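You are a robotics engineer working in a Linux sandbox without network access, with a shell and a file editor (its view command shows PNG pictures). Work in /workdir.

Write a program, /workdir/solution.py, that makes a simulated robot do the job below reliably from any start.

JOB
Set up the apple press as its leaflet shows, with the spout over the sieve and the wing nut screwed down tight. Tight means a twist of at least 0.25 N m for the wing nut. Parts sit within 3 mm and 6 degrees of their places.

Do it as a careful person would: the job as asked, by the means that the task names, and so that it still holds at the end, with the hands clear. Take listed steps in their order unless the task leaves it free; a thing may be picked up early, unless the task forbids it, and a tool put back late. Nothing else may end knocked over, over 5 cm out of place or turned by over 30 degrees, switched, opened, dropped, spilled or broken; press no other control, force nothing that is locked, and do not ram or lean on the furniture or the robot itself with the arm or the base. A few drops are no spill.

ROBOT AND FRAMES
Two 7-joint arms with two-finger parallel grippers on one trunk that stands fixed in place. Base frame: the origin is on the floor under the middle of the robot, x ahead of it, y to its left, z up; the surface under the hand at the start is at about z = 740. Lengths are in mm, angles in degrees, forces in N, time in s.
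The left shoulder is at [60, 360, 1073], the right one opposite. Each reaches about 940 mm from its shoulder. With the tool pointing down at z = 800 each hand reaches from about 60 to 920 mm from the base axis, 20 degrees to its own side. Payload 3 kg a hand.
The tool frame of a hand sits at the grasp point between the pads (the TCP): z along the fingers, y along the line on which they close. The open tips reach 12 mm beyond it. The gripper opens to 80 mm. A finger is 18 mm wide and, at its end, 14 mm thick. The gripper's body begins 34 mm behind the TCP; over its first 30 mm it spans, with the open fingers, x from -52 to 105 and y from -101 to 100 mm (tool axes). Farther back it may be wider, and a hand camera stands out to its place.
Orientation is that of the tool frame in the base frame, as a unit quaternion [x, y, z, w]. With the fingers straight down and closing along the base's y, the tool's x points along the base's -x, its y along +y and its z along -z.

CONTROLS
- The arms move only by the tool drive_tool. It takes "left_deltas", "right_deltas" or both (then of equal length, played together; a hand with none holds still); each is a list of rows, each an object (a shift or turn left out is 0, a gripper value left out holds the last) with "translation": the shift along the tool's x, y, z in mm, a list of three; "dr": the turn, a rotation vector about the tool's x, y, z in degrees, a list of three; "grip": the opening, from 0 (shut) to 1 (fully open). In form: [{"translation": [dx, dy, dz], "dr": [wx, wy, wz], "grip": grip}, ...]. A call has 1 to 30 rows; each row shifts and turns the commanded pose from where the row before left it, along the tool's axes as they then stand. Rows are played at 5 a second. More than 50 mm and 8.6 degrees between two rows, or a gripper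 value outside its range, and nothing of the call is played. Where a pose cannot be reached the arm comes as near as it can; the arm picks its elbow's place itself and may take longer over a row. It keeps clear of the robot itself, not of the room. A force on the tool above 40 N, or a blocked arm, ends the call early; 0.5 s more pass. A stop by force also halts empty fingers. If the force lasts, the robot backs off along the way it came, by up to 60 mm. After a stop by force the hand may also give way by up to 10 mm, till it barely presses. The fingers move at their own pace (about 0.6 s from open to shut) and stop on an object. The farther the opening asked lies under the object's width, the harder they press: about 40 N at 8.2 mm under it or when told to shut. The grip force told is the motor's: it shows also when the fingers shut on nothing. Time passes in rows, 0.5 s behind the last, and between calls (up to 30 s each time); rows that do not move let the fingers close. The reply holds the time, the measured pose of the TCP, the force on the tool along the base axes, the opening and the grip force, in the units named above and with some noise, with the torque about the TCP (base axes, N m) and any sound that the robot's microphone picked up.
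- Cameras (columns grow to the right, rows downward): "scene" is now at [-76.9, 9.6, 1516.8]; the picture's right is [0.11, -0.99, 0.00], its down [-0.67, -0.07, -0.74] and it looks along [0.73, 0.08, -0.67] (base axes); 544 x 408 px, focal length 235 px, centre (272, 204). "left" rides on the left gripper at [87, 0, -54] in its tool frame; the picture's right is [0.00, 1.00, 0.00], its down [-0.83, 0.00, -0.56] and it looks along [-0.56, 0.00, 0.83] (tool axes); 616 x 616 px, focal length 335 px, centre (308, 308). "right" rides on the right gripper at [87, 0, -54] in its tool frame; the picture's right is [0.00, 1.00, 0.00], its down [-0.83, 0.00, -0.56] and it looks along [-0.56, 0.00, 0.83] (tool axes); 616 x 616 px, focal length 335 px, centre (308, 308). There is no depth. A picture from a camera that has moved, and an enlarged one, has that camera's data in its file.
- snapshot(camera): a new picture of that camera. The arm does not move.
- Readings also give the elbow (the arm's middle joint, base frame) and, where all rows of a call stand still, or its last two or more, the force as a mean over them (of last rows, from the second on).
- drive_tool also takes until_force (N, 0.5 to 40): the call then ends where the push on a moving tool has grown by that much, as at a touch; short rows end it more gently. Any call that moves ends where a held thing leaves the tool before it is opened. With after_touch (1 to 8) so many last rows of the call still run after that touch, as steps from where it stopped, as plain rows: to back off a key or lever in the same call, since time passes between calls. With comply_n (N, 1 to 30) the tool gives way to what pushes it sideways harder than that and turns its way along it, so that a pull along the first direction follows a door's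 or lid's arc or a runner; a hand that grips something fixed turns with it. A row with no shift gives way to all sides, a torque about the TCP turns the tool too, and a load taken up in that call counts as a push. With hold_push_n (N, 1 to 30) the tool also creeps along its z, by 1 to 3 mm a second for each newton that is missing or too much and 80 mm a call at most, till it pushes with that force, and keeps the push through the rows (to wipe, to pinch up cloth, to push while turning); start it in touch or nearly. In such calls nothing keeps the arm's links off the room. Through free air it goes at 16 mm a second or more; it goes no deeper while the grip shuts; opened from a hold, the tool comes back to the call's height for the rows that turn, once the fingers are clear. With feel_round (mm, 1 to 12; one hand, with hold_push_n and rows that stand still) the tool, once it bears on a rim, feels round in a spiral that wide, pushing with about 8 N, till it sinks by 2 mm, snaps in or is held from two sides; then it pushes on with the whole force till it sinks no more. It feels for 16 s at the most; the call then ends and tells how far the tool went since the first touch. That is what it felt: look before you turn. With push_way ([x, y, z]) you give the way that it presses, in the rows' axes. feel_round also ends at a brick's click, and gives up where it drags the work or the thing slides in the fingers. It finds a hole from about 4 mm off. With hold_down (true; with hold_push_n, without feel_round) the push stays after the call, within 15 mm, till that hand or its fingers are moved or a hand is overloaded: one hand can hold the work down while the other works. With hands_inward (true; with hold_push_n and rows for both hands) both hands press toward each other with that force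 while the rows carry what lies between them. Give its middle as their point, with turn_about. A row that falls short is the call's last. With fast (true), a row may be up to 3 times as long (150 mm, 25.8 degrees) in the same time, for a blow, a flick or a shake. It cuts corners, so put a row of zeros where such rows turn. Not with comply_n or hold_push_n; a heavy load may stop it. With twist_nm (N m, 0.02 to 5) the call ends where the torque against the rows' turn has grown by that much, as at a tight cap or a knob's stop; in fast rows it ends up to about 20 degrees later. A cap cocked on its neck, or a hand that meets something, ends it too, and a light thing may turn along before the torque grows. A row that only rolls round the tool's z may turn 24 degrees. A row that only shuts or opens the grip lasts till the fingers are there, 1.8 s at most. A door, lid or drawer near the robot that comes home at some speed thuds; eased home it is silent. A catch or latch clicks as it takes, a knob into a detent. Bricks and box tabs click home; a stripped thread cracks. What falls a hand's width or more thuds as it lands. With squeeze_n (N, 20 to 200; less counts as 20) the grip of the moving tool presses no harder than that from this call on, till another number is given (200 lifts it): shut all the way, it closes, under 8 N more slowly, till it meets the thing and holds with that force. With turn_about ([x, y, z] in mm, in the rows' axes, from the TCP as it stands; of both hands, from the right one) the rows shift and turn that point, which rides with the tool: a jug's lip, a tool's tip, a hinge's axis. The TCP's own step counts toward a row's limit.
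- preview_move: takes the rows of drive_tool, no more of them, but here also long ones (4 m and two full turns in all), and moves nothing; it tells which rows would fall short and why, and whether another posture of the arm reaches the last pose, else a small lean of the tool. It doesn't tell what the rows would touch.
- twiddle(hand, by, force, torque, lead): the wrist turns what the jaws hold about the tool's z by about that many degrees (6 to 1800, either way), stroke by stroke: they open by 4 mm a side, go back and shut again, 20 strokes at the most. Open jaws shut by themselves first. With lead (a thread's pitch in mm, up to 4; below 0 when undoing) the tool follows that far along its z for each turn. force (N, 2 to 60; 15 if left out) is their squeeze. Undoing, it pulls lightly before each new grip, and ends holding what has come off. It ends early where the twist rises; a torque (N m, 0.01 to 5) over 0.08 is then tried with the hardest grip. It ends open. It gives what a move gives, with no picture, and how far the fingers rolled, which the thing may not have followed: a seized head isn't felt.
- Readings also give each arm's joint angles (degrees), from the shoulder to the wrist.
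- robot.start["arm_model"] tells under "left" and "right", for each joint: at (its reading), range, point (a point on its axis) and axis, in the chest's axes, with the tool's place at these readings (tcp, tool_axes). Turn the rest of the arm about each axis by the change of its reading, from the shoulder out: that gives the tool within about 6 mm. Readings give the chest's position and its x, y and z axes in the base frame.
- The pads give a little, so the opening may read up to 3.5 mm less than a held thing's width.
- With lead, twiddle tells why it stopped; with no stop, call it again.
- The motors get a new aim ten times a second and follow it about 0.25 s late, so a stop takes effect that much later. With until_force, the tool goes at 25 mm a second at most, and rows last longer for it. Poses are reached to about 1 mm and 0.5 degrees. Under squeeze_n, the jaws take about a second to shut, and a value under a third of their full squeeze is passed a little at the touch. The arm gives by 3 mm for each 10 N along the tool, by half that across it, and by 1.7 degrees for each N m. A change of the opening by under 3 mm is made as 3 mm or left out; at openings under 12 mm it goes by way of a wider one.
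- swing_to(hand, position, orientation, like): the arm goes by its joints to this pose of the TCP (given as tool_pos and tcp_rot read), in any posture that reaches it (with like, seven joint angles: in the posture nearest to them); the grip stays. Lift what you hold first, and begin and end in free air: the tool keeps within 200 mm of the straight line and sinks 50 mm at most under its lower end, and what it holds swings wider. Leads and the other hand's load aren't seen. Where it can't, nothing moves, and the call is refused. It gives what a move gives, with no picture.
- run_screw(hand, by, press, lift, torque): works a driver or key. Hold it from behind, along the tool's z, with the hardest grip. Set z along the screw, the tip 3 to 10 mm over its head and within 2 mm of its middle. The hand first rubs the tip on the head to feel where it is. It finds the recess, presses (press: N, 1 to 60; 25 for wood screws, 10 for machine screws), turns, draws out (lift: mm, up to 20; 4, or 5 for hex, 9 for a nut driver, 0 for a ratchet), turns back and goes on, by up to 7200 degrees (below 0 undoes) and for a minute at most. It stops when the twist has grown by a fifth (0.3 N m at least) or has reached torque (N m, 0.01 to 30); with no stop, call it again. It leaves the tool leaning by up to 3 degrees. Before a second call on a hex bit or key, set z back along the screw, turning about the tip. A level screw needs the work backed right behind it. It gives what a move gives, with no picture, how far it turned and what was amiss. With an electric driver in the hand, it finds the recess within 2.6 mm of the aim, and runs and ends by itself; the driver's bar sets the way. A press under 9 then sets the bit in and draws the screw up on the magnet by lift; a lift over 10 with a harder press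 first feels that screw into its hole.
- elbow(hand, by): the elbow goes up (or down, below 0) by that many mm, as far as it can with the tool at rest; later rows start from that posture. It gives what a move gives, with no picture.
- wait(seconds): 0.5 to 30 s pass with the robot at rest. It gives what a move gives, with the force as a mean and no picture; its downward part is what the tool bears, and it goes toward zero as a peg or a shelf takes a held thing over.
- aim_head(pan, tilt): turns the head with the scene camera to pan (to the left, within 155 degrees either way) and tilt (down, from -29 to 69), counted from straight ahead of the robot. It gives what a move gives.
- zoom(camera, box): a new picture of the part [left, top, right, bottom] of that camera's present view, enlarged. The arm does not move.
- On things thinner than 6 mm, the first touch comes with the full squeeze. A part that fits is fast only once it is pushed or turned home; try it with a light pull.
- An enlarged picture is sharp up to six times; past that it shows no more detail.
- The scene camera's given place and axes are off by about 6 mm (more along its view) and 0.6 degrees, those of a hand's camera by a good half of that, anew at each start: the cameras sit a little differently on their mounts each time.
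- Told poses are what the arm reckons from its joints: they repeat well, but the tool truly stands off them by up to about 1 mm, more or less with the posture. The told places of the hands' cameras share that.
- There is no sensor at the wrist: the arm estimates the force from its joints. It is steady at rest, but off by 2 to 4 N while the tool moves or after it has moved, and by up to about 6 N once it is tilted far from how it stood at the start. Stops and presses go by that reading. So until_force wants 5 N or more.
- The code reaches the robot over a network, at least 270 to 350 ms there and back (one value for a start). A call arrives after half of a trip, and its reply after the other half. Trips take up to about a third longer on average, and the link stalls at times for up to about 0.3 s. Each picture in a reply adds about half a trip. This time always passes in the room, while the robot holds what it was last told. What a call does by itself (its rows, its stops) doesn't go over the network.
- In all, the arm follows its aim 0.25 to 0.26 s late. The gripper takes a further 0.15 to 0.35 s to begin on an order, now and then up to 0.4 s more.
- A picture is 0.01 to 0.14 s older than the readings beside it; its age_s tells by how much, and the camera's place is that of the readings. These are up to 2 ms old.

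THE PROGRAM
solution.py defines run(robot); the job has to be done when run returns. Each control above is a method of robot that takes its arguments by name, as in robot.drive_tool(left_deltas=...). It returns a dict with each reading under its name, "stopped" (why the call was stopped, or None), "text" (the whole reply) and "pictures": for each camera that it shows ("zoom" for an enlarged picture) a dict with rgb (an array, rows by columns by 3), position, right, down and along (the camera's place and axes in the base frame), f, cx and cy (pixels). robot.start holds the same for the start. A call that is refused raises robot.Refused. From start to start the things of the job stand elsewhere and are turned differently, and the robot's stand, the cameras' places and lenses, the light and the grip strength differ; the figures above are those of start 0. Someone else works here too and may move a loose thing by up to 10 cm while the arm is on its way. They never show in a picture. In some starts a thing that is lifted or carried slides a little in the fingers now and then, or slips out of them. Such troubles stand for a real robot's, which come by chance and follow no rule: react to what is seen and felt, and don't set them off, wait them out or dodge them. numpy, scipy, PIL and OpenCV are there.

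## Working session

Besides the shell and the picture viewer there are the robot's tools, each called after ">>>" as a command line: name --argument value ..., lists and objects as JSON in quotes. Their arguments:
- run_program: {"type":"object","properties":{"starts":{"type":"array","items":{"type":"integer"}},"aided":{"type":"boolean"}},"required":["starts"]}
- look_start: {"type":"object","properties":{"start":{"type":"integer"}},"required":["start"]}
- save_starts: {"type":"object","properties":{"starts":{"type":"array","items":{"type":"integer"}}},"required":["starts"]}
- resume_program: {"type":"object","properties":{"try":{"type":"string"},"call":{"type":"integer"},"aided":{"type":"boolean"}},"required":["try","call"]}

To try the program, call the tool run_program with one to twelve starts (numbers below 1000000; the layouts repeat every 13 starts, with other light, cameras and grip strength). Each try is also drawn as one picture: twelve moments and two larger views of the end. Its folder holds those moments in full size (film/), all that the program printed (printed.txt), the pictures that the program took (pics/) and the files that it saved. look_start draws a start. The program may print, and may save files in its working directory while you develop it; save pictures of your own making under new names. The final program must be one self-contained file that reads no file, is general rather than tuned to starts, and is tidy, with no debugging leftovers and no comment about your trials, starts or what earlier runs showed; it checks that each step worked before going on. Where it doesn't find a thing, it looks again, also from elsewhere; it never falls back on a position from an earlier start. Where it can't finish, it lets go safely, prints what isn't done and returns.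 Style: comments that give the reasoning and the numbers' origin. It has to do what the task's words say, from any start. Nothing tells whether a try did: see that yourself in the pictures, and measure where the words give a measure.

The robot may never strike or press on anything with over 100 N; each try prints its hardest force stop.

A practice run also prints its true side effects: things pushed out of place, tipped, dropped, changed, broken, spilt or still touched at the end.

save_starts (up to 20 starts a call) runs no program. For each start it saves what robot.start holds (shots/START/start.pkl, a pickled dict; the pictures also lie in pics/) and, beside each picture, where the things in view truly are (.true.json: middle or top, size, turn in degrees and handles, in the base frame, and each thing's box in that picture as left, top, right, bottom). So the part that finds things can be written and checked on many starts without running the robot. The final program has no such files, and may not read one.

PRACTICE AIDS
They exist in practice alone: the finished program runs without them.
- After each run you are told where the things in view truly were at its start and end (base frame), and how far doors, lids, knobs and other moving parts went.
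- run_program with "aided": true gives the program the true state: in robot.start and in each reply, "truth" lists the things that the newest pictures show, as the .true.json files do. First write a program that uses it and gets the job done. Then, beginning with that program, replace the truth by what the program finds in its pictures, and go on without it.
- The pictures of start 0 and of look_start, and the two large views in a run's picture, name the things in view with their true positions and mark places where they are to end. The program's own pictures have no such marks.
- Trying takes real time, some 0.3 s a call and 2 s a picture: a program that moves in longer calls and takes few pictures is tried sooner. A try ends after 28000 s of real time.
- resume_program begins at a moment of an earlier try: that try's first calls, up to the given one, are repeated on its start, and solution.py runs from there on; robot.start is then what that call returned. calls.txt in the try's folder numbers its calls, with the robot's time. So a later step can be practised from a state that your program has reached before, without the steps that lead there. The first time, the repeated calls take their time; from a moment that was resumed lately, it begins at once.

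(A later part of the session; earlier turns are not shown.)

```bash
cd /workdir && cat src/e_arm.py
```

```text
# ======================================================================================
# The arms.
# ======================================================================================
DOWN = pose_of([-EX, EY, -EZ])  # the tool with its fingers straight down, closing along y
CAMERA = pose_of([EY, (-0.8269, 0, -0.5624), (-0.5624, 0, 0.8269)], (86.6, 0, -53.5))  # as told, in the tool's frame
FULL_OPENING = 80.0


def hand_boxes(opening):
    """The gripper as boxes (low and high corner) in the tool's frame: the task's figures, refined by pictures."""
    boxes = [((-19, -101, -50), (19, 101, -34)), ((-25, -101, -75), (25, 101, -50)),  # the body, wider farther back
             ((-31, -101, -108), (31, 101, -75)), ((-53, -17, -87), (-18, 17, -46)),  # and the box on its side
             ((74, -14, -86), (110, 14, -49)), ((18, -7, -86), (74, 7, -56))]  # the camera and its stalk
    for sign in (1, -1):  # each finger: its end, and the root that slants outward
        for half_width, inner, outer, z0, z1 in ((8.75, 0, 14, -6, 12), (10.5, 1, 20, -20, -6), (10.5, 1, 26, -34, -20)):
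            y0, y1 = sorted((sign * (opening / 2 + inner), sign * (opening / 2 + outer)))
            boxes.append(((-half_width, y0, z0), (half_width, y1, z1)))
    return np.array(boxes, float)


def hand_view(picture, tool, mount, opening):
    """The view of a hand camera.  Its own fingers and the body's lower end hide a part of it."""
    return View(picture, tool @ mount, hand_boxes(opening)[[0, 6, 7, 8, 9, 10, 11]] + [[-1.2], [1.2]], mount)


class Chain:
    """An arm's joints, for many postures at once."""

    def __init__(self, model, chest):
        self.told = np.array(model["at"], float)
        self.low, self.high = np.array(model["range"], float).T
        self.points = apply(chest, model["point"])
        self.axes = unit(np.array(model["axis"]) @ chest[:3, :3].T)
        self.tool = chest @ pose_of(model["tool_axes"], model["tcp"])

    def forward(self, q):
        """Each joint's point and axis, and the tool's pose."""
        angles = np.radians(q - self.told)[:, :, None, None]
        T, points, axes = np.tile(SAME, (len(q), 1, 1)), [], []
        for k, (point, axis) in enumerate(zip(self.points, self.axes)):
            points.append(T[:, :3, :3] @ point + T[:, :3, 3])
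            axes.append(T[:, :3, :3] @ axis)
            K = np.array([[0, -axis[2], axis[1]], [axis[2], 0, -axis[0]], [-axis[1], axis[0], 0]])
            joint = np.tile(SAME, (len(q), 1, 1))
            joint[:, :3, :3] += np.sin(angles[:, k]) * K + (1 - np.cos(angles[:, k])) * (K @ K)
            joint[:, :3, 3] = point - joint[:, :3, :3] @ point
            T = T @ joint
        return np.stack(points, 1), np.stack(axes, 1), T @ self.tool

    def solve(self, poses, q, rounds):
        """Damped least squares from the postures q on, with a weak pull toward the elbow standing up.
        The last joint is left unbounded.  Returns the postures and how far (mm) each still falls short."""
        lever = 250.0  # mm that weigh as much as a radian
        for _ in range(rounds + 1):
            points, axes, tool = self.forward(q)
            error = np.c_[(poses - tool)[:, :3, 3] / lever, np.radians(rotvec_of(poses @ inv(tool)))]
            J = np.concatenate([np.cross(axes, tool[:, None, :3, 3] - points) / lever, axes], 2)
            pull = -np.radians(q) * (0, 0, 0.1, 0, 0.05, 0, 0)
            rest = error - np.einsum("nji,nj->ni", J, pull)
            step = pull + (J @ np.linalg.solve(J.transpose(0, 2, 1) @ J + 1e-3 * np.eye(6), rest[..., None]))[..., 0]
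            q = q + np.degrees(step * np.minimum(1, 0.4 / np.maximum(np.abs(step).max(1, keepdims=True), 1e-9)))
            q[:, :6] = np.clip(q[:, :6], self.low[:6] + 3, self.high[:6] - 3)
        return q, norm(error) * lever

    def postures(self, poses):
        """The posture that the robot will about take at each pose, and how strained it is (inf: out of reach)."""
        def heading_of(v):
            return np.degrees(np.arctan2(v[..., 1], v[..., 0]))

        # The search starts from the told posture, swung toward the pose and rolled like it.
        q = np.tile(self.told, (len(poses), 1))
        swing = heading_of(poses[:, :3, 3] - self.points[0]) - heading_of(self.tool[:3, 3] - self.points[0])
        q[:, 0] += swing * np.sign(self.axes[0, 2])
        quaternion = Rotation.from_matrix((poses @ inv(self.tool))[:, :3, :3]).as_quat()
        q[:, 6] += (2 * np.degrees(np.arctan2(quaternion[:, 2], quaternion[:, 3])) - swing) * np.sign(self.axes[6, 2])
        q, short = self.solve(poses, q, 22)
        middle = (self.low[6] + self.high[6]) / 2
        q[:, 6] = wrap(q[:, 6] - middle) + middle
        room = np.minimum(q - self.low, self.high - q)
        room[:, 3] = np.minimum(room[:, 3], q[:, 3] - 27)  # at 27 degrees the elbow is straight
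        strain = (np.maximum(0, 1 - room / 40) ** 2).sum(1) * 2 + (q[:, 4] / 120) ** 2 + ((q[:, 6] - middle) / 400) ** 2
        return q, np.where((short < 1.5) & (room.min(1) > 6) & (room[:, 6] > 12), strain, np.inf)


class Trouble(Exception):
    """Something is not as planned: look again and plan anew."""


class Link:
    """The robot, with its latest readings."""

    def __init__(self, robot):
        self.robot = robot
        self.readings = dict(robot.start)

    def call(self, control, **arguments):
        reply = getattr(self.robot, control)(**arguments)
        self.readings.update(reply)
        return reply


class Arm:
    def __init__(self, link, side):
        self.link, self.side = link, side
        self.sign = 1 if side == "left" else -1
        start = link.robot.start
        self.chain = Chain(start["arm_model"][side], pose_of(start["chest axes"], start["chest position"]))
        self.shoulder = self.chain.points[0]
        self.home = shift(450, self.sign * 400, 1110) @ DOWN  # above all things, and out of the other arm's way
        self.mount, self.offset = CAMERA, np.zeros(3)  # the camera on the hand; its told place against the tool's
        self.stand = None  # the stand's pose as this arm reckons it
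        self.held = self.grasp = self.grip = None  # the thing in the hand, how it was taken, its pose in the tool's frame

    def reading(self, name):
        return np.array(self.link.readings[f"{self.side}_{name}"], float)

    @property
    def pose(self):
        return pose_of(Rotation.from_quat(self.reading("tcp_rot")).as_matrix().T, self.reading("tool_pos"))

    @property
    def opening(self):
        return float(self.reading("opening"))

    @property
    def holding(self):
        """Whether the thing is still between the fingers.  The pads give by up to 3.5 mm."""
        return self.opening > max(self.grasp.width - 6, 0.8)

    @property
    def free_roll(self):
        """How far the last joint lets the hand turn clockwise and back, with 14 degrees to spare."""
        q7 = self.reading("joint angles")[6]
        room = self.chain.high[6] - q7 - 14, q7 - self.chain.low[6] - 14
        return room if self.chain.axes[6] @ self.chain.tool[:3, 2] > 0 else room[::-1]

    def spheres(self, q):
        """The arm from the gripper's neck to the elbow as balls: their middles for each posture, and their radii.
        The forearm's bar and the wrist's lobe stand out toward the robot's middle."""
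        points, axes, tool = self.chain.forward(q)
        neck = [(0, 0, -150), (0, 0, -200), (0, 0, -245), (55, 0, -125), (-55, 0, -125)]
        wrist, back, inward = points[:, 4], self.sign * axes[:, 4], -self.sign * axes[:, 5]
        forearm = [(0, 0), (0, 75), (60, 85), (120, 80), (170, 10), (240, 0), (310, 0)]
        middles = [tool[:, :3, :3] @ p + tool[:, :3, 3] for p in neck]
        middles += [wrist + a * back + b * inward for a, b in forearm] + [points[:, 3]]
        return np.stack(middles, 1), np.array([48, 48, 48, 28, 28, 60, 58, 42, 42, 62, 62, 62, 78])

    def drive(self, poses, speed=45.0, spin=8.0, opening=None, rest=0, **options):
        """Goes through the poses, by at most speed mm and spin degrees a row, then stands still for rest rows.
        Returns why the robot stopped early, or None."""
        rows, last = [], self.pose
        for goal in poses:
            start, step = last, difference(goal, last)
            count = int(max(1, np.ceil(norm(step[:3]) / speed), np.ceil(norm(step[3:]) / spin)))
            for k in range(1, count + 1):
                here = nudged(start, step * k / count)
                delta, last = inv(last) @ here, here
                rows.append({"translation": delta[:3, 3].tolist(), "dr": rotvec_of(delta).tolist()})
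        return self.play(rows, opening, rest, **options)

    @property
    def drift(self):
        """Wide turns of the hand let the shoulder drift from the posture that the plans reckon with: by so many degrees."""
        return np.abs(self.reading("joint angles") - self.planned_posture())[:3].max()

    def planned_posture(self):
        return self.chain.postures(self.pose[None])[0][0]

    def raise_elbow(self):
        sunk = self.chain.forward(self.planned_posture()[None])[0][0, 3, 2] - self.reading("elbow")[2]
        if sunk > 15:
            self.link.call("elbow", hand=self.side, by=float(sunk))

    def regain_posture(self):
        """The hand may stray by 200 mm meanwhile, so this is done at home alone."""
        try:
            self.link.call("swing_to", hand=self.side, position=self.reading("tool_pos").tolist(),
                           orientation=self.reading("tcp_rot").tolist(), like=self.planned_posture().tolist())
        except self.link.robot.Refused:
            self.raise_elbow()

    def roll(self, angle, spin=24.0, **options):
        """Turns the hand about its own z: clockwise, seen from above."""
        count = int(abs(angle) / spin) + 1
        return self.play([{"dr": [0.0, 0.0, angle / count]} for _ in range(count)], **options)

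    def play(self, rows, opening=None, rest=0, **options):
        rows = rows + [{"translation": [0.0, 0.0, 0.0]} for _ in range(rest)]
        if opening is not None:
            rows[0]["grip"] = float(np.clip(opening / FULL_OPENING, 0, 1))
        for first in range(0, len(rows), 30):  # a call takes 30 rows
            stopped = self.link.call("drive_tool", **{f"{self.side}_deltas": rows[first:first + 30]}, **options)["stopped"]
            if self.held and not self.holding:
                raise Trouble(f"a {self.held.kind.name} slipped out of the fingers")
            if stopped:
                return stopped
        return None
```

```bash
cd /workdir && cat src/f_plan.py
```

```text
# ======================================================================================
# Grasps, the leaflet's steps, and the choice of hand, grasp and route.
# ======================================================================================
# `pose` is the tool's in the part's frame, `gap` the air beside each open finger.  The hand comes straight down,
# but for the last `back`, which it goes along its fingers.
Grasp = namedtuple("Grasp", "pose width gap cost back", defaults=[0.0])


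def backed(T, back, lift=0.0):
    return raised(T @ shift(z=-back), lift)


def pinch(x, y, tips, angle, lean, width, cost=0.0, gap=5.0, floor=3.0):
    """A grasp from above with the pads' middle over (x, y) and the fingertips at the height `tips`, but their
    corners not under `floor`.  The camera is toward `angle`, and the hand leans away from it."""
    T = turn((angle - 180) * EZ) @ turn(lean * EY) @ DOWN
    tips = max(tips, floor + 8.75 * abs(T[2, 0]))  # a finger is 17.5 wide and reaches 12 beyond the TCP
    T[:3, 3] = x - 3 * T[0, 2], y - 3 * T[1, 2], tips - 12 * T[2, 2]
    return Grasp(T, width, gap, cost + (lean / 60) ** 2)


def opening_for(grasp):
    return min(grasp.width + 2 * grasp.gap, FULL_OPENING)


def grasps_of(kind):
    """The ways to hold a part.  Beside the spindle only some leave room for the gripper's body (202 long, 38 thick):
    the planner finds out which.  Costly ones hold less well and serve to bring a part within reach."""
    leans, both = (-40, -30, -15, 0, 15, 25, 35, 45), (0, 180)
    if kind is BEAKER:
        return [pinch(0, 0, 35, 0, lean, 56) for lean in leans]
    if kind is SIEVE:  # by the collar, above the beaker's rim
        return [pinch(0, 0, 19.5, 0, lean, 58) for lean in leans]
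    if kind is PLATE:
        return [pinch(0, 0, 0, 0, lean, 30, floor=9) for lean in leans]
    if kind is CAGE:  # by the wall; the body has to lean past the spindle and still clear the rim
        return [pinch(58.8, side * -2, 69, side * 90, lean, 8, gap=7) for side in (1, -1) for lean in (42, 48)]
    if kind is PAN:  # by the rim between the lugs; by the spout, its weight may turn it between the pads
        return [pinch(*arc(75.3, at, at, 1)[0], 0, at + side, lean, 3.3, gap=6, floor=6)
                for at in (70, 90, 110, 160, 180, 200, 250, 270, 290) for side in (90, -90) for lean in (0, 25, 40, 47)]
    if kind is BAG:  # from the flat side to the round one, or else by a tip, with one finger in the notch
        return ([pinch(x, 25.7, 0, angle, lean, 48, 0.01 * abs(x), floor=58)
                 for x in (-27, -23, 23, 27) for angle in both for lean in leans] +
                [pinch(x, y, 54, side * 90, side * lean, 41.5, 3.0, gap=3.9)
                 for x in (-31.7, 31.7) for side in (1, -1) for lean, y in ((15, -5), (28, -5.5), (42, -6))])
    if kind is BOARD:  # by the batten, across or end to end
        return ([pinch(x, 29.25, 0, angle, lean, 16, 0.01 * abs(x), floor=16.5)
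                 for x in (-24, 0, 24) for angle in both for lean in leans] +
                [pinch(0, 29.25, 0, angle, lean, 68, 0.2, floor=16.5) for angle in (90, -90) for lean in leans])
    if kind is BLOCK:
        return [pinch(x, 0, 0, 0, lean, 20, 0.01 * abs(x), gap=4.5) for x in (-32, -26, 0, 26, 32) for lean in leans]
    # The nut lies on its side.  A wing is taken from its sloping lower edge to the corner opposite (19.4 degrees
    # off the axis), which leaves the hole free.
    lying = [pinch(side * 30.7, 7.15, 6.5, angle + side * 19.4, lean, 27) for side in (1, -1) for angle in both for lean in leans]
    return [grasp._replace(pose=inv(NUT.rest) @ grasp.pose) for grasp in lying]


def spare_grasps_of(kind):
    """Grasps from all sides, for a part that has fallen over."""
    def all_round(point, axis, width, gap=4.0):
        closing = pose_of([np.roll(axis, -1), axis, np.roll(axis, 1)], point)
        return [Grasp(closing @ turn(angle * EY) @ shift(z=-3), width, gap, 1.0, 30.0) for angle in range(0, 360, 15)]

    lines = {
        BEAKER.name: [((0, 0, z), EY, 56) for z in (15, 25, 35)],
        SIEVE.name: [((0, 0, 22), EY, 58), ((0, 0, 3), EY, 47)],
        PAN.name: [((89, 0, z), EY, 24) for z in (7, 15)] + [((x, y, 14), axis, 3.3, 6.0) for x, y, axis in
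                                                             ((0, 75.3, EY), (0, -75.3, EY), (-75.3, 0, EX))],
        CAGE.name: [((58.8, 0, z), EX, 8) for z in (6, 74)],
        BAG.name: [((x, 25.7, z), EY, 48) for x in (-25, 25) for z in (14, 36, 58)] +
                  [((x, y, 36), EZ, 72) for x, y in ((-33, 16), (0, 26), (0, 38), (33, 16))],
        BOARD.name: [((x, 25, 7), EY, 48) for x in (-25, 25)] + [((x, y, 7), EZ, 14) for x, y in ((-44, 10), (0, 48), (44, 10))] +
                    [((x, 29.25, 25), EY, 16) for x in (-24, 24)] + [((0, y, 26), EX, 68) for y in (24, 34.5)],
        BLOCK.name: [((x, 0, 10), axis, 20) for x in (0, 32) for axis in (EY, EZ)],
        PLATE.name: [((0, 0, 2.5), EY, 76, 2.0), ((0, 0, 14), EY, 30), ((28, 0, 3), EZ, 6)],
        NUT.name: [((0, 0, z), EY, 30) for z in (12, 22)] + [((x, 0, 27), EY, 7.2) for x in (-31, 31)],
    }
    return [grasp for line in lines[kind.name] for grasp in all_round(*line)]


def presses_of(kind):
    """The shut fingers just over a part's top, to drag it where no grasp fits."""
    tops = {BLOCK.name: [(0, 0, 20), (32, 0, 20)],
            BOARD.name: [(0, 29.25, 32), (-40, 12, 14), (40, 12, 14), (0, 46, 14)],
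            NUT.name: [(0, 0, 30)]}
    leans = [(0, 0), *itertools.product((20, 32, 44), (0, -30, 30)), *itertools.product((20, 32), (-60, 60)), (20, 90), (20, -90)]
    presses = []
    for top, angle, (lean, roll) in itertools.product(tops.get(kind.name, ()), range(0, 360, 15), leans):
        T = turn(angle * EZ) @ turn(lean * EY) @ DOWN @ turn(roll * EZ)
        lowest = np.r_[-np.sign(T[2, :2].round(6)) * (8.75, 14), 12]  # the fingertips' face, edge or corner that touches
        T[:3, 3] = top + 2 * EZ - apply(T, lowest)
        presses.append(Grasp(inv(kind.rest) @ T, 0, 0, (lean / 60) ** 2 + abs(roll) / 60))
    return presses


# The leaflet's steps, part by part.  `place` is in the stand's frame; the heights add up from the parts' sizes.  `entry`
# is how far above its place a part is still clear of what it has to go into, `over` of everything.  A bag ends 8 below
# the cage's rim, where no finger fits, and so slides the last `drop` by itself.  The nut slips 9 onto the spindle
# before its thread takes.
Step = namedtuple("Step", "kind place entry over drop")
STEPS = (
    Step(BEAKER, shift(RING_X, 0, 18), 11, 70, 0),
    Step(SIEVE, shift(RING_X, 0, 49.7), 23, 55, 0),
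    Step(PAN, flat_pose(0, 0, 80, 180), 192, 215, 0),
    Step(CAGE, shift(z=83.3), 25, 212, 0),
    *(Step(BAG, flat_pose(0, 0, 83.3, yaw), 86, 212, 25) for yaw in (90, -90)),
    *(Step(BOARD, flat_pose(0, 0, 155.2, yaw), 20, 140, 0) for yaw in (90, -90)),
    *(Step(BLOCK, shift(0, y, 187.2), 8, 108, 0) for y in (23, -23)),
    *(Step(BLOCK, flat_pose(x, 0, 207.2, 90), 8, 88, 0) for x in (23, -23)),
    Step(PLATE, shift(z=227.2), 44, 68, 0),
    Step(NUT, shift(z=257), 15, 39, 0),
)
LOOK_HEIGHT = 90.0  # from so far above its grasp, the hand's camera has a whole part in view
BACK_OFF = 50.0  # a hand that points sideways leaves a part backward, by so much


class Thing:
    def __init__(self, kind, pose=None):
        self.kind, self.pose = kind, pose

    @property
    def points(self):
        return apply(self.pose, self.kind.shape.skin)

    @property
    def middle(self):
        return apply(self.pose, self.kind.shape.middle)


class Room:
    """What is in the way, as points, and the cells of the table top."""

    def __init__(self, points, top=None):
        self.points, self.tree, self.top = points, cKDTree(points), top

    @cached_property
    def edge_map(self):
        return CELL * (ndimage.distance_transform_edt(np.pad(self.top, 1))[1:-1, 1:-1] - ndimage.distance_transform_edt(~self.top))

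    def inside_edge(self, points):
        """How far inside the table's edge the points are."""
        cells = (points[:, :2] - (AREA[0][0], AREA[1][0])) / CELL
        return ndimage.map_coordinates(self.edge_map, cells.T, order=1, mode="nearest")

    def around_hand(self, T, opening):
        """The air (mm) around the fingers and around the rest of the gripper."""
        boxes = hand_boxes(opening)
        near = self.points[self.tree.query_ball_point(apply(T, (15, 0, -50)), 175)]
        local = apply(inv(T), near)[:, None]
        air = norm(np.maximum(np.maximum(boxes[:, 0] - local, local - boxes[:, 1]), 0)).min(0, initial=60.0)
        lowest = (boxes * T[2, :3]).min(1).sum(1) + T[2, 3] - TABLE_Z
        air = np.minimum(air, lowest)
        return air[6:].min(), air[:6].min()

    def air_on_way(self, T, grasp, lift):
        """The least air around the fingers and the gripper on the way to this grasp at T from `lift` above,
        or None if it is too little."""
        way = [backed(T, back) for back in np.arange(0, grasp.back, 10)]
        way += [backed(T, grasp.back, height) for height in [h for h in (0, 12, 30, 55, 85, 120, 160) if h < lift] + [lift]]
        fingers, body = np.inf, np.inf
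        for pose in way:
            fingers, body = np.minimum((fingers, body), self.around_hand(pose, opening_for(grasp)))
            if fingers < 0.8 or body < 3:
                return None
        return fingers, body

    def around_arm(self, arm, q):
        middles, radii = arm.spheres(q)
        return (np.minimum(self.tree.query(middles)[0], middles[..., 2] - TABLE_Z) - radii).min(1)

    def around_points(self, points):
        return min(self.tree.query(points, distance_upper_bound=60)[0].min(), points[:, 2].min() - TABLE_Z)


def clear_of(kind, grasps):
    """Those grasps with which the hand can come straight down on a resting part without touching it."""
    rest = raised(kind.rest, TABLE_Z)
    room = Room(apply(rest, kind.shape.skin))
    return [grasp for grasp in grasps if room.air_on_way(rest @ grasp.pose, grasp, LOOK_HEIGHT)]


GRASPS = {kind.name: clear_of(kind, grasps_of(kind)) for kind in PARTS}
ALL_GRASPS = {kind.name: GRASPS[kind.name] + spare_grasps_of(kind) for kind in PARTS}
PRESSES = {kind.name: presses_of(kind) for kind in PARTS}


def turns_of(kind, pose):
    """The poses, turned about its own axis, at which a part looks and serves as at this one."""
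    if kind is NUT:
        angles = np.arange(0, 360, 15) if np.array_equal(pose[2, :3].round(3), EZ) else [0]
    else:
        angles = np.arange(0, 360, kind.period or 15)
    return [pose @ turn(angle * EZ) for angle in angles]


def rate_grasps(arm, grasps, poses, lift, room):
    """For each grasp: the least cost of having the hand on a part at one of these poses, and up to `lift` above it
    (inf if it can't be had), and the pose at which that cost is met."""
    tools = np.array(poses)[None] @ np.array([grasp.pose for grasp in grasps])[:, None]
    above = raised(tools @ np.array([shift(z=-grasp.back) for grasp in grasps])[:, None], lift)
    costs = np.full(tools.shape[:2], np.inf)
    # Low down and leaning by over 60 degrees, the gripper's body would lie on the table.
    likely = tools[..., 2, 2] < np.where(tools[..., 2, 3] < TABLE_Z + 150, -0.49, 0.3)
    likely &= norm(tools[..., :2, 3] - arm.shoulder[:2]) < 930
    if likely.any():
        stages = [tools[likely], above[likely]]
        if stages[0][:, 2, 2].max() > -0.49:
            stages.append(stages[1] @ shift(z=-BACK_OFF))
        q, strain = arm.chain.postures(np.concatenate(stages))
        low, high = np.split(q, len(stages))[:2]
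        air = np.min([room.around_arm(arm, low + wrap(high - low) * part) for part in (0, 0.5, 1)], 0)
        costs[likely] = strain.reshape(len(stages), -1).max(0) + np.where(air < 10, np.inf, 2 * np.maximum(0, 1 - air / 50) ** 2)
    best, best_pose = np.full(len(grasps), np.inf), [poses[0]] * len(grasps)
    for i, grasp in enumerate(grasps):
        for j in np.argsort(costs[i]):
            if costs[i, j] >= best[i]:
                break
            air = room.air_on_way(tools[i, j], grasp, lift)
            cost = costs[i, j] + max(0, 1 - air[0] / 3) ** 2 + 2 * max(0, 1 - air[1] / 16) ** 2 if air else np.inf
            if cost < best[i]:
                best[i], best_pose[i] = cost, poses[j]
    return best, best_pose


def sweep(A, B, laps=0, bow=(0.0, 0.0, 0.0)):
    """Poses from A to B, a row apart, off the straight line by `bow` in the middle.
    What turns about the vertical does so the short way round, plus `laps`."""
    quaternion = Rotation.from_matrix((B @ inv(A))[:3, :3]).as_quat()
    twist = wrap(2 * np.degrees(np.arctan2(quaternion[2], quaternion[3]))) + 360 * laps
    swing, move, bow = rotvec_of(turn(-twist * EZ) @ B @ inv(A)), B[:3, 3] - A[:3, 3], np.array(bow)
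    count = int(max(np.hypot(twist, norm(swing)) / 7.9, np.hypot(norm(move), np.pi * norm(bow)) / 40)) + 1
    poses = []
    for part in np.arange(1, count + 1) / count:
        T = turn(part * twist * EZ) @ turn(part * swing) @ A
        T[:3, 3] = A[:3, 3] + part * move + np.sin(np.pi * part) * bow
        poses.append(T)
    return poses


def find_route(arm, start, q7, goal, opening, room, load=None):
    """Poses that take the hand up, across and down to the goal, or None.  `load` are the points of a held part in
    the tool's frame."""
    def air_at(T):
        return min(*room.around_hand(T, opening), np.inf if load is None else room.around_points(apply(T, load)))

    def roomy(T, ends):
        """The way across keeps 22 mm of air, since the arm lags and cuts corners; toward a tighter end, down to 8."""
        return air_at(T) > min(22, *(max(8, air - 1) + 0.15 * norm(difference(T, end) * (1, 1, 1, 2, 2, 2)) for end, air in ends))

    def cost(way):
        """Low and short ways come first, and those from which a load that slips would stay on the table."""
        height, bow = way
        risk = 0.0
        if load is not None:
            parts, (a, b) = np.linspace(0, 1, 9)[:, None], (apply(T, load.mean(0)) for T in (start, goal))
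            inside = room.inside_edge(a + parts * (b - a) + np.sin(np.pi * parts) * bow)
            risk = np.maximum(np.minimum(120, inside[0] + parts[:, 0] * (inside[-1] - inside[0])) - inside, 0).max()
        return height + 0.6 * norm(bow) + bow[2] / 4 + 8 * risk

    heights = {max(TABLE_Z + z, min(start[2, 3], goal[2, 3])) for z in (0, 95, 130, 190, 260, 330, 400)}
    # A bow toward the shoulder gets round the spindle and keeps a leaning hand within reach; one upward gets over it.
    inward = unit((arm.shoulder - (start + goal)[:3, 3] / 2) * (1, 1, 0))
    aside = unit(np.cross(EZ, goal[:3, 3] - start[:3, 3]))
    bows = [pull * inward + hump * EZ for pull in (0, 130, 260) for hump in (0, 90)] + [by * aside for by in (-160, -80, 80, 160)]
    for height, bow in sorted(itertools.product(heights, bows), key=cost):
        A, B = (raised(T, max(0.0, height - T[2, 3])) for T in (start, goal))
        ends = [(T, air_at(T)) for T in (A, B)]
        for laps in (0, -1, 1) if min(air for _, air in ends) > 8 else ():
            up, across, down = sweep(start, A), sweep(A, B, laps, bow), sweep(B, goal)
            if not all(roomy(T, ends) for T in across) or not all(min(room.around_hand(T, opening)) > 0.5 for T in down):
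                continue
            way = up + across + down
            q, strain = arm.chain.postures(np.array(way))
            q[:, 6] = np.unwrap(np.r_[q7, q[:, 6]], period=360)[1:]
            if q[len(up):, 6].min() < arm.chain.low[6] + 6 or q[len(up):, 6].max() > arm.chain.high[6] - 6:
                continue
            smooth = np.abs(np.diff(q, axis=0)).max() < 40
            if smooth and np.isfinite(strain[len(up):]).all() and room.around_arm(arm, q[len(up):]).min() > 5:
                return way
            break
    return None
```

```bash
cd /workdir && sed -n 1,400p src/g_job.py
```

```text
# ======================================================================================
# The job, in three layers: moving and looking, planning, and handling.
# ======================================================================================
def aim(target, bearing, elevation, distance, flipped=False):
    """The tool's pose at which its camera looks at the target along this bearing, and down by this elevation.
    With the fingers straight down, the camera looks down by 55.8 degrees."""
    if flipped:
        T = turn((bearing + 180) * EZ) @ turn((180 - elevation - 55.8) * EY) @ DOWN
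    else:
        T = turn(bearing * EZ) @ turn((elevation - 55.8) * EY) @ DOWN
    camera = T @ CAMERA
    return shift(*(np.array(target) - camera[:3, 2] * distance - camera[:3, 3])) @ T


def table_views(arm):
    """Two looks at the arm's half of the table from the robot's side, and two from straight above its far part."""
    s = arm.sign
    return [aim((700, s * 420, TABLE_Z), 0, 75, 450), aim((700, s * 120, TABLE_Z), -s * 15, 75, 450),
            aim((800, s * 100, TABLE_Z), s * 20, 90, 450, True), aim((830, s * 400, TABLE_Z), s * 20, 90, 450, True)]


Shot = namedtuple("Shot", "picture tool opening")
Move = namedtuple("Move", "cost arm thing grasp source goal")  # source, goal: the part's pose before and after
NUT_SEAT = 247.2  # the plate's top above the table
TOUCH = 7.0  # N; the force reading wanders by up to 4
SEEN = 0.45  # a thing is there if this share of its edges is found


class Scene:
    """What is known of the table, and the moves that keep it known."""

    def __init__(self, robot):
        self.link = Link(robot)
        self.arms = [Arm(self.link, side) for side in ("left", "right")]
        self.things, self.built = [], []  # built: the parts in their places, in the order of the steps
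        self.stand = self.top = None
        self.clutter = np.zeros((1, 3))

    def press(self):
        """The parts of the finished press."""
        return [Thing(step.kind, self.stand.pose @ step.place) for step in STEPS]

    def room(self, without=None, finished=False):
        """What is in the way; if asked, with the finished press."""
        things = self.things + (self.press() if finished else [])
        return Room(np.vstack([self.clutter] + [t.points for t in things if t is not without and t.pose is not None]), self.top)

    def known(self):
        return [(t.kind.shape, t.pose) for t in self.things if t.pose is not None]

    def near(self, pose, without=None):
        """The things that may hide something at this pose."""
        return [(t.kind.shape, t.pose) for t in self.things
                if t is not without and t.pose is not None and norm(t.pose[:2, 3] - pose[:2, 3]) < 250]

    def loose(self):
        return [t for t in self.things if t is not self.stand and t not in self.built]

    def travel(self, arm, goal, opening=None):
        for other in self.arms:
            if other is not arm and norm(difference(other.home, other.pose)) > 10:
                self.follow_route(other, other.home)
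        self.follow_route(arm, goal, opening)

    def follow_route(self, arm, goal, opening=None):
        load = apply(arm.grip, arm.held.kind.shape.skin[::4]) if arm.held else None
        way = find_route(arm, arm.pose, arm.reading("joint angles")[6], goal, max(opening or 0, arm.opening),
                         self.room(arm.held), load)
        if way is None:
            raise Trouble(f"the {arm.side} hand has no free way")
        stopped = arm.drive(way, 25 if arm.held else 45, opening=opening, rest=1)  # gently with a load
        if stopped:
            raise Trouble(f"the {arm.side} hand was stopped on its way: {stopped}")
        if norm(difference(goal, arm.pose)) > 12:
            raise Trouble(f"the {arm.side} hand fell short")
        if goal is arm.home and not arm.held and arm.drift > 15:
            arm.regain_posture()
        elif goal[2, 3] > TABLE_Z + TIP_Z:
            arm.raise_elbow()

    def shoot(self, arm, points=None):
        """A picture by the hand's camera, enlarged to these points if there are any."""
        if points is None:
            picture = self.link.call("snapshot", camera=arm.side)["pictures"][arm.side]
        else:
            lens = self.link.robot.start["pictures"][arm.side]
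            local = apply(inv(arm.pose @ arm.mount), points)
            pixels = local[:, :2] / local[:, 2:] * lens["f"] + (lens["cx"], lens["cy"])
            size = len(lens["rgb"])
            side = int(np.clip(np.ptp(pixels, axis=0).max() + 40, size / 4, size))
            left, top = np.clip((pixels.min(0) + pixels.max(0) - side) / 2, 0, size - side).astype(int).tolist()
            picture = self.link.call("zoom", camera=arm.side, box=[left, top, left + side, top + side])["pictures"]["zoom"]
        camera = pose_of([picture["right"], picture["down"], picture["along"]], picture["position"])
        return Shot(picture, camera @ inv(CAMERA), arm.opening)

    @staticmethod
    def view_of(arm, shot):
        return hand_view(shot.picture, shift(*arm.offset) @ shot.tool, arm.mount, shot.opening)

    def look(self, arm):
        return self.view_of(arm, self.shoot(arm))

    def visit(self, arm, poses, points=None):
        """Yields a shot from each of these poses that the hand can get to."""
        for pose in poses:
            try:
                self.travel(arm, pose)
            except Trouble:
                continue
            if points is not None:
                self.link.call("wait", seconds=0.5)  # an enlarged picture would show the arm still settling
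            yield self.shoot(arm, points)

    def survey(self):
        """Finds the stand, calibrates both hand cameras on it, and finds the parts and what else is in the way."""
        for arm in self.arms:
            arm.drive([raised(arm.pose, arm.home[2, 3] - arm.pose[2, 3]), arm.home])
        shots = []
        for aside in (0, -70):
            for arm in self.arms:
                shots += [(arm, shot) for shot in self.visit(arm, shift(aside, aside * arm.sign) @ table_views(arm))]
            views = [self.view_of(*shot) for shot in shots]
            found = detect(STAND, views, table_map(views), [], 1, together=1, rise=5)
            if found:
                break
        else:
            raise Trouble("the stand was not found")
        self.stand = Thing(STAND, flat_pose(*found[0][:2, 3], TABLE_Z, yaw_of(found[0])))
        self.things = [self.stand] + [Thing(kind) for kind in PARTS for _ in range(kind.count)]
        for arm in self.arms[::-1]:
            self.calibrate(arm, [shot for taker, shot in shots if taker is arm])
        views = [self.view_of(*shot) for shot in shots]
        self.top = table_map(views)
        for kind in PARTS:
            poses = detect(kind, views, self.within_reach(), self.known(), kind.count)
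            for thing, pose in zip([t for t in self.things if t.kind is kind], poses):
                thing.pose = pose
        for thing in self.things:
            if thing.pose is None:
                self.search(thing)
        self.clutter = clutter(views, self.top, self.known())

    def calibrate(self, arm, wide_shots):
        """Looks at the stand from four sides.  A camera that is off its told place would see it move."""
        middle = apply(self.stand.pose, (-30, 0, 60))
        poses = [aim(middle, arm.sign * bearing, elevation, distance)
                 for bearing, elevation, distance in ((40, 70, 360), (-20, 56, 380), (-90, 60, 380), (-140, 80, 360))]
        shots, offsets = list(wide_shots), []
        for shot in self.visit(arm, poses, self.stand.points):
            shots.append(shot)
            offsets.append(arm.pose[:3, 3] - shot.tool[:3, 3])
        arm.offset = np.mean(offsets or [arm.offset], 0)
        arm.mount, arm.stand, share = calibrate([(self.view_of(arm, shot), shift(*arm.offset) @ shot.tool)
                                                 for shot in shots], self.stand.pose)
        if share < 0.5:
            raise Trouble(f"the {arm.side} camera could not be calibrated")
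        self.stand.pose = arm.stand

    def within_reach(self):
        """The cells of the table on which a part may lie: the arms reach 940."""
        far = np.min([norm(grid(*AREA) - arm.shoulder[:2]) for arm in self.arms], 0)
        return self.top & (far < 960).reshape(self.top.shape)

    def look_around(self, spot, points=None):
        """The nearer arm, and up to four of its views of a spot from different sides, enlarged to the points if any."""
        target = np.r_[spot[:2], TABLE_Z + (120 if norm(spot[:2] - self.stand.pose[:2, 3]) < 120 else 30)]
        arm = min(self.arms, key=lambda a: norm(a.shoulder - target))
        bearing = heading(target - arm.shoulder)
        sides = [(-65, 62), (0, 62), (65, 62), (0, 90), (35, 50), (-35, 50), (0, 45)]
        poses = [aim(target, bearing + aside, elevation, 370, elevation == 90) for aside, elevation in sides]
        return arm, [self.view_of(arm, shot) for shot in itertools.islice(self.visit(arm, poses, points), 4)]

    def find_at(self, kind, spot, views, last_seen):
        """Looks for a part in views of a spot: as it was last seen, resting nearby, in its place, then lying anyhow.
        Returns its pose, or None."""
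        known, nearby = self.known(), self.top & (norm(grid(*AREA) - spot[:2]) < 200).reshape(self.top.shape)
        guesses = ([] if last_seen is None else [last_seen]) + detect(kind, views, nearby, known, 1)
        guesses += [t.pose for t in self.press()[len(self.built):][:1] if t.kind is kind and norm((t.middle - spot)[:2]) < 150]
        found = [(None, 0.0)] + [settle(kind, T, views, known) for T in guesses]
        # A right pose is borne out by 0.7 or more, a wrong one seldom by 0.55.
        for tilts, enough in (((0, 22.5), 0.7), (np.arange(45, 181, 22.5), 0.6)):
            if max(merit for _, merit in found) < enough:
                found.append(find_fallen(kind, views, spot, known, tilts))
        pose, merit = max(found, key=lambda entry: entry[1])
        return pose if merit > SEEN else None

    def confirm(self, thing, pose):
        """Checks a find in enlarged views, which also tell a thing from its like turned over: by the edges found, less
        those missed.  Returns the arm that saw it, or None."""
        kind, known = thing.kind, self.known()
        arm, views = self.look_around(apply(pose, kind.shape.middle), 1.4 * Thing(kind, pose).points - 0.4 * apply(pose, kind.shape.middle))
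        found = [settle(kind, T, views, known) for T in spun(kind, pose, [0 * EX, 180 * pose[:3, 0], 180 * pose[:3, 1]]) if views]
        found = [(edge_count(kind.shape, T, views) * (merit - SEEN), T) for T, merit in found if merit > SEEN]
        thing.pose = max(found, key=lambda entry: entry[0], default=(0, None))[1]
        return arm if found else None

    def search(self, thing):
        """Looks for a part where it was last seen, then wherever its colour shows.  Returns the arm that saw it."""
        spots, tried = [] if thing.pose is None else [thing.middle], []
        last_seen, thing.pose = thing.pose, None  # it is no longer in the way there
        for wide in (False, True):
            if wide:
                views = [self.view_of(arm, shot) for arm in self.arms for shot in self.visit(arm, table_views(arm))]
                spots = [apply(T, thing.kind.shape.middle) for T in
                         likely_places(thing.kind, views, self.within_reach(), self.known(), 3)] + [self.stand.middle]
            for spot in spots:
                if all(norm((spot - other)[:2]) > 60 for other in tried):
                    tried.append(spot)
                    views = self.look_around(spot)[1]
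                    pose = self.find_at(thing.kind, spot, views, None if wide else last_seen) if len(views) > 1 else None
                    arm = pose is not None and self.confirm(thing, pose)
                    if arm:
                        return arm
        raise Trouble(f"a {thing.kind.name} was not found")


class Planner(Scene):
    """Chooses hands, grasps and moves.  A cost of 1 is about that of a strained posture or a narrow gap."""

    def __init__(self, robot):
        super().__init__(robot)
        self.mishaps = Counter()  # by arm and grasp

    @contextmanager
    def supposing(self, things):
        """Lets plans be made as if only these things were there."""
        real, self.things = self.things, things
        try:
            yield
        finally:
            self.things = real

    def over_stand(self, thing):
        """Whether a loose part lies where the press is built."""
        local = apply(inv(self.stand.pose), thing.points)
        return ((local[:, 2] > 17) & ((norm(local[:, :2]) < 85) | (norm(local[:, :2] - (RING_X, 0)) < 45))).any()

    def lift_for(self, thing):
        """How far a part has to go straight up: over the spindle's tip, if it lies on the press."""
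        if norm((thing.middle - self.stand.pose[:3, 3])[:2]) > 70:
            return LOOK_HEIGHT
        return max(LOOK_HEIGHT, TABLE_Z + TIP_Z + 25 - thing.points[:, 2].min())

    def rate(self, arm, thing, grasps, poses, lift, room):
        """Moves that have the hand on a thing at the best of these poses, one for each grasp."""
        return [Move(cost + 0.4 * self.mishaps[arm, id(grasp)] ** 2, arm, thing, grasp, T, T)
                for grasp, cost, T in zip(grasps, *rate_grasps(arm, grasps, poses, lift, room))]

    def departures(self, arm, thing, table=GRASPS):
        return self.rate(arm, thing, table[thing.kind.name], turns_of(thing.kind, thing.pose), self.lift_for(thing), self.room())

    def arrivals(self, arm, thing, step, grasps):
        pose = raised(arm.stand @ step.place, step.drop)
        return self.rate(arm, thing, grasps, turns_of(thing.kind, pose), step.over - step.drop, self.room(thing))

    @staticmethod
    def joined(starts, ends):
        """The moves from each start to the end with the same grasp."""
        return [a._replace(cost=a.cost + b.cost + a.grasp.cost, goal=b.goal) for a, b in zip(starts, ends)]

    @staticmethod
    def cheapest(moves):
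        return min((m for m in moves if m and np.isfinite(m.cost)), key=lambda m: m.cost, default=None)

    @staticmethod
    def best_few(moves, number=5):
        return sorted((m for m in moves if np.isfinite(m.cost)), key=lambda m: m.cost + m.grasp.cost)[:number]

    def free_spots(self, thing, arms, elsewhere):
        """Places on the table with room for a thing, the handiest for these arms first."""
        radius = norm((thing.kind.shape.skin - thing.kind.shape.middle)[:, :2]).max()
        cells, room = grid(*AREA), self.room(None if elsewhere else thing, finished=True)
        air, inside = cKDTree(room.points[:, :2]).query(cells)[0] - radius, room.inside_edge(cells) - radius
        # A hand works best about 600 from its shoulder, with air around the thing, and away from the table's edge.
        cost = sum(np.abs(norm(cells - arm.shoulder[:2]) - 600) for arm in arms)
        cost += 3 * np.maximum(0, 70 - air) + 3 * np.maximum(0, 90 - inside)
        cost[(air < 14) | (inside < 15)] = np.inf
        spots = []
        while len(spots) < 4 and np.isfinite(cost.min()):
            spots.append(cells[cost.argmin()])
            cost[norm(cells - spots[-1]) < 90] = np.inf
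        return spots

    @staticmethod
    def landings(kind, attitude, spots):
        """The poses in which a thing, held in this attitude and turned about the vertical, touches the table at the spots."""
        down = shift(*-apply(attitude, kind.shape.middle)[:2], -apply(attitude, kind.shape.skin)[:, 2].min()) @ attitude
        return [flat_pose(*spot, TABLE_Z, yaw) @ down for spot in spots for yaw in range(0, 360, 30)]

    def plan_detour(self, starts, ends):
        """The cheapest move to a spot on the table from which the part can be brought to one of the ends."""
        moves = []
        for first, second in itertools.product(self.arms, self.arms):
            before, after = (self.best_few([m for m in some if m.arm is arm]) for some, arm in ((starts, first), (ends, second)))
            if not before or not after:
                continue
            thing = before[0].thing
            before, room = [m for m in before if m.thing is thing], self.room(thing)
            least = sum(m[0].cost + m[0].grasp.cost for m in (before, after))
            for pose in self.landings(thing.kind, thing.kind.rest, self.free_spots(thing, (first, second), False)):
                if moves and self.cheapest(moves).cost < least + 1.0:
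                    break
                there = self.cheapest(self.joined(before, self.rate(first, thing, [m.grasp for m in before], [pose], LOOK_HEIGHT, room)))
                on = there and self.cheapest(self.joined(
                    self.rate(second, thing, [m.grasp for m in after], turns_of(thing.kind, pose), LOOK_HEIGHT, room), after))
                if on:
                    moves.append(there._replace(cost=there.cost + on.cost))
        return self.cheapest(moves)

    def plan_landing(self, start):
        """The move on from this start to a free spot.  What the hand can't turn upright it sets down tilted,
        so that it tips the rest of the way, or at least comes to lie better for the next try."""
        arm, thing, kind = start.arm, start.thing, start.thing.kind
        spots, room, now = self.free_spots(thing, [arm], True), self.room(thing), awkwardness(kind, start.source)
        closing = unit((start.source @ start.grasp.pose)[:3, 1] * (1, 1, 0))
        options = [(0.0, kind.rest)]
        for axis, angle in itertools.product((closing, np.cross(EZ, closing)), span(130, 10)) if now > 25 else ():
            attitude = turn(angle * axis) @ start.source
            final = toppled(kind, attitude)
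            if awkwardness(kind, final) < now - 25:
                options.append((awkwardness(kind, final) / 5 + tilt_of(final @ inv(attitude)) / 10, attitude))
        for cost, attitude in sorted(options, key=lambda option: option[0]) if spots else ():
            ends = self.rate(arm, thing, [start.grasp], self.landings(kind, attitude, spots), LOOK_HEIGHT, room)
            move = self.cheapest(self.joined([start], ends))
            if move:
                return move._replace(cost=move.cost + cost)
        return None

    def plan_drag(self, thing):
        """The cheapest straight drag after which a hand can take the thing."""
        moves, room, finished = [], self.room(thing), self.room(thing, finished=True)
        points, grasps = thing.points[::5], GRASPS[thing.kind.name]
        for arm in self.arms if PRESSES[thing.kind.name] and not self.over_stand(thing) and lean_of(thing.kind, thing.pose) < 10 else ():
            starts = self.best_few(self.departures(arm, thing, PRESSES))
            for length, angle in itertools.product((50, 100, 150), span(75, 25)) if starts else ():
                pull = apply(turn(angle * EZ), unit((arm.shoulder - thing.middle) * (1, 1, 0)) * length)
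                if min(room.tree.query(points + pull * part)[0].min() for part in np.linspace(0.1, 1, 10)) < 8:
                    continue
                move = next((m for m in starts if all(
                    self.cheapest(self.rate(arm, thing, [m.grasp], [shift(*pull * part) @ m.source], LOOK_HEIGHT, room))
                    for part in (0.33, 0.67, 1))), None)
                if move:
                    goal = shift(*pull) @ move.source
                    after = min(m.cost + m.grasp.cost for m in self.rate(arm, thing, grasps, turns_of(thing.kind, goal), LOOK_HEIGHT, finished))
                    moves.append(move._replace(cost=move.cost + min(after, 20) + length / 100, goal=goal))
        return self.cheapest(moves)

    def handiest_starts(self, thing):
        table = GRASPS if lean_of(thing.kind, thing.pose) < 10 else ALL_GRASPS
        return [m for arm in self.arms for m in self.best_few(self.departures(arm, thing, table), 16)]

    def plan_turning(self, start):
        """The move on from this start that leaves a fallen thing lying as it does, but so that it can be righted."""
        arm, thing, room = start.arm, start.thing, self.room(start.thing)
        ends = [self.rate(arm, thing, [start.grasp], [pose], LOOK_HEIGHT, room)[0]
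                for pose in self.landings(thing.kind, start.source, self.free_spots(thing, [arm], False)[:1])]
        for move in self.best_few(self.joined([start] * len(ends), ends), 12):
            moved = Thing(thing.kind, move.goal)
            with self.supposing([moved if t is thing else t for t in self.things]):
                if any(map(self.plan_landing, self.handiest_starts(moved))):
                    return move
        return None

    def plan_aside(self, thing):
        """The cheapest move of a thing to somewhere handier, by any means."""
        starts = self.handiest_starts(thing)
        move = self.cheapest(map(self.plan_landing, starts))
        if not move and starts and lean_of(thing.kind, thing.pose) > 25:
            move = self.plan_turning(self.cheapest(starts))
        return move or self.plan_drag(thing)

    def plan_clearing(self, thing):
        """A move that takes a neighbour out of the way to a thing."""
        for other in sorted(self.loose(), key=lambda t: norm(t.middle - thing.middle))[1:5]:
            with self.supposing([t for t in self.things if t is not other]):
                helps = self.plan_aside(thing)
            move = helps and self.plan_aside(other)
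            if move:
                return move
        return None

    def plan_fetch(self):
        """An early move of a part that the hands could hardly get at past the press when its turn has come."""
        for thing in self.loose():
            last = max(k for k, step in enumerate(STEPS) if step.kind is thing.kind)
            with self.supposing([self.stand, thing] + self.press()[:last]):
                later = min(m.cost + m.grasp.cost for arm in self.arms for m in self.departures(arm, thing))
                stuck = np.isinf(later) and not self.plan_drag(thing)
            move = self.plan_aside(thing) if later > 4 else None
            if move and (stuck or move.cost < later - 1):
                return move
            move = stuck and self.plan_clearing(thing)
            if move:
                return move
        return None

    def plan_step(self, step):
        """The next move toward this step, and whether it ends in the step's place."""
        things = [t for t in self.loose() if t.kind is step.kind]
        strays = sorted(filter(self.over_stand, self.loose()), key=lambda t: -t.points[:, 2].max())
```

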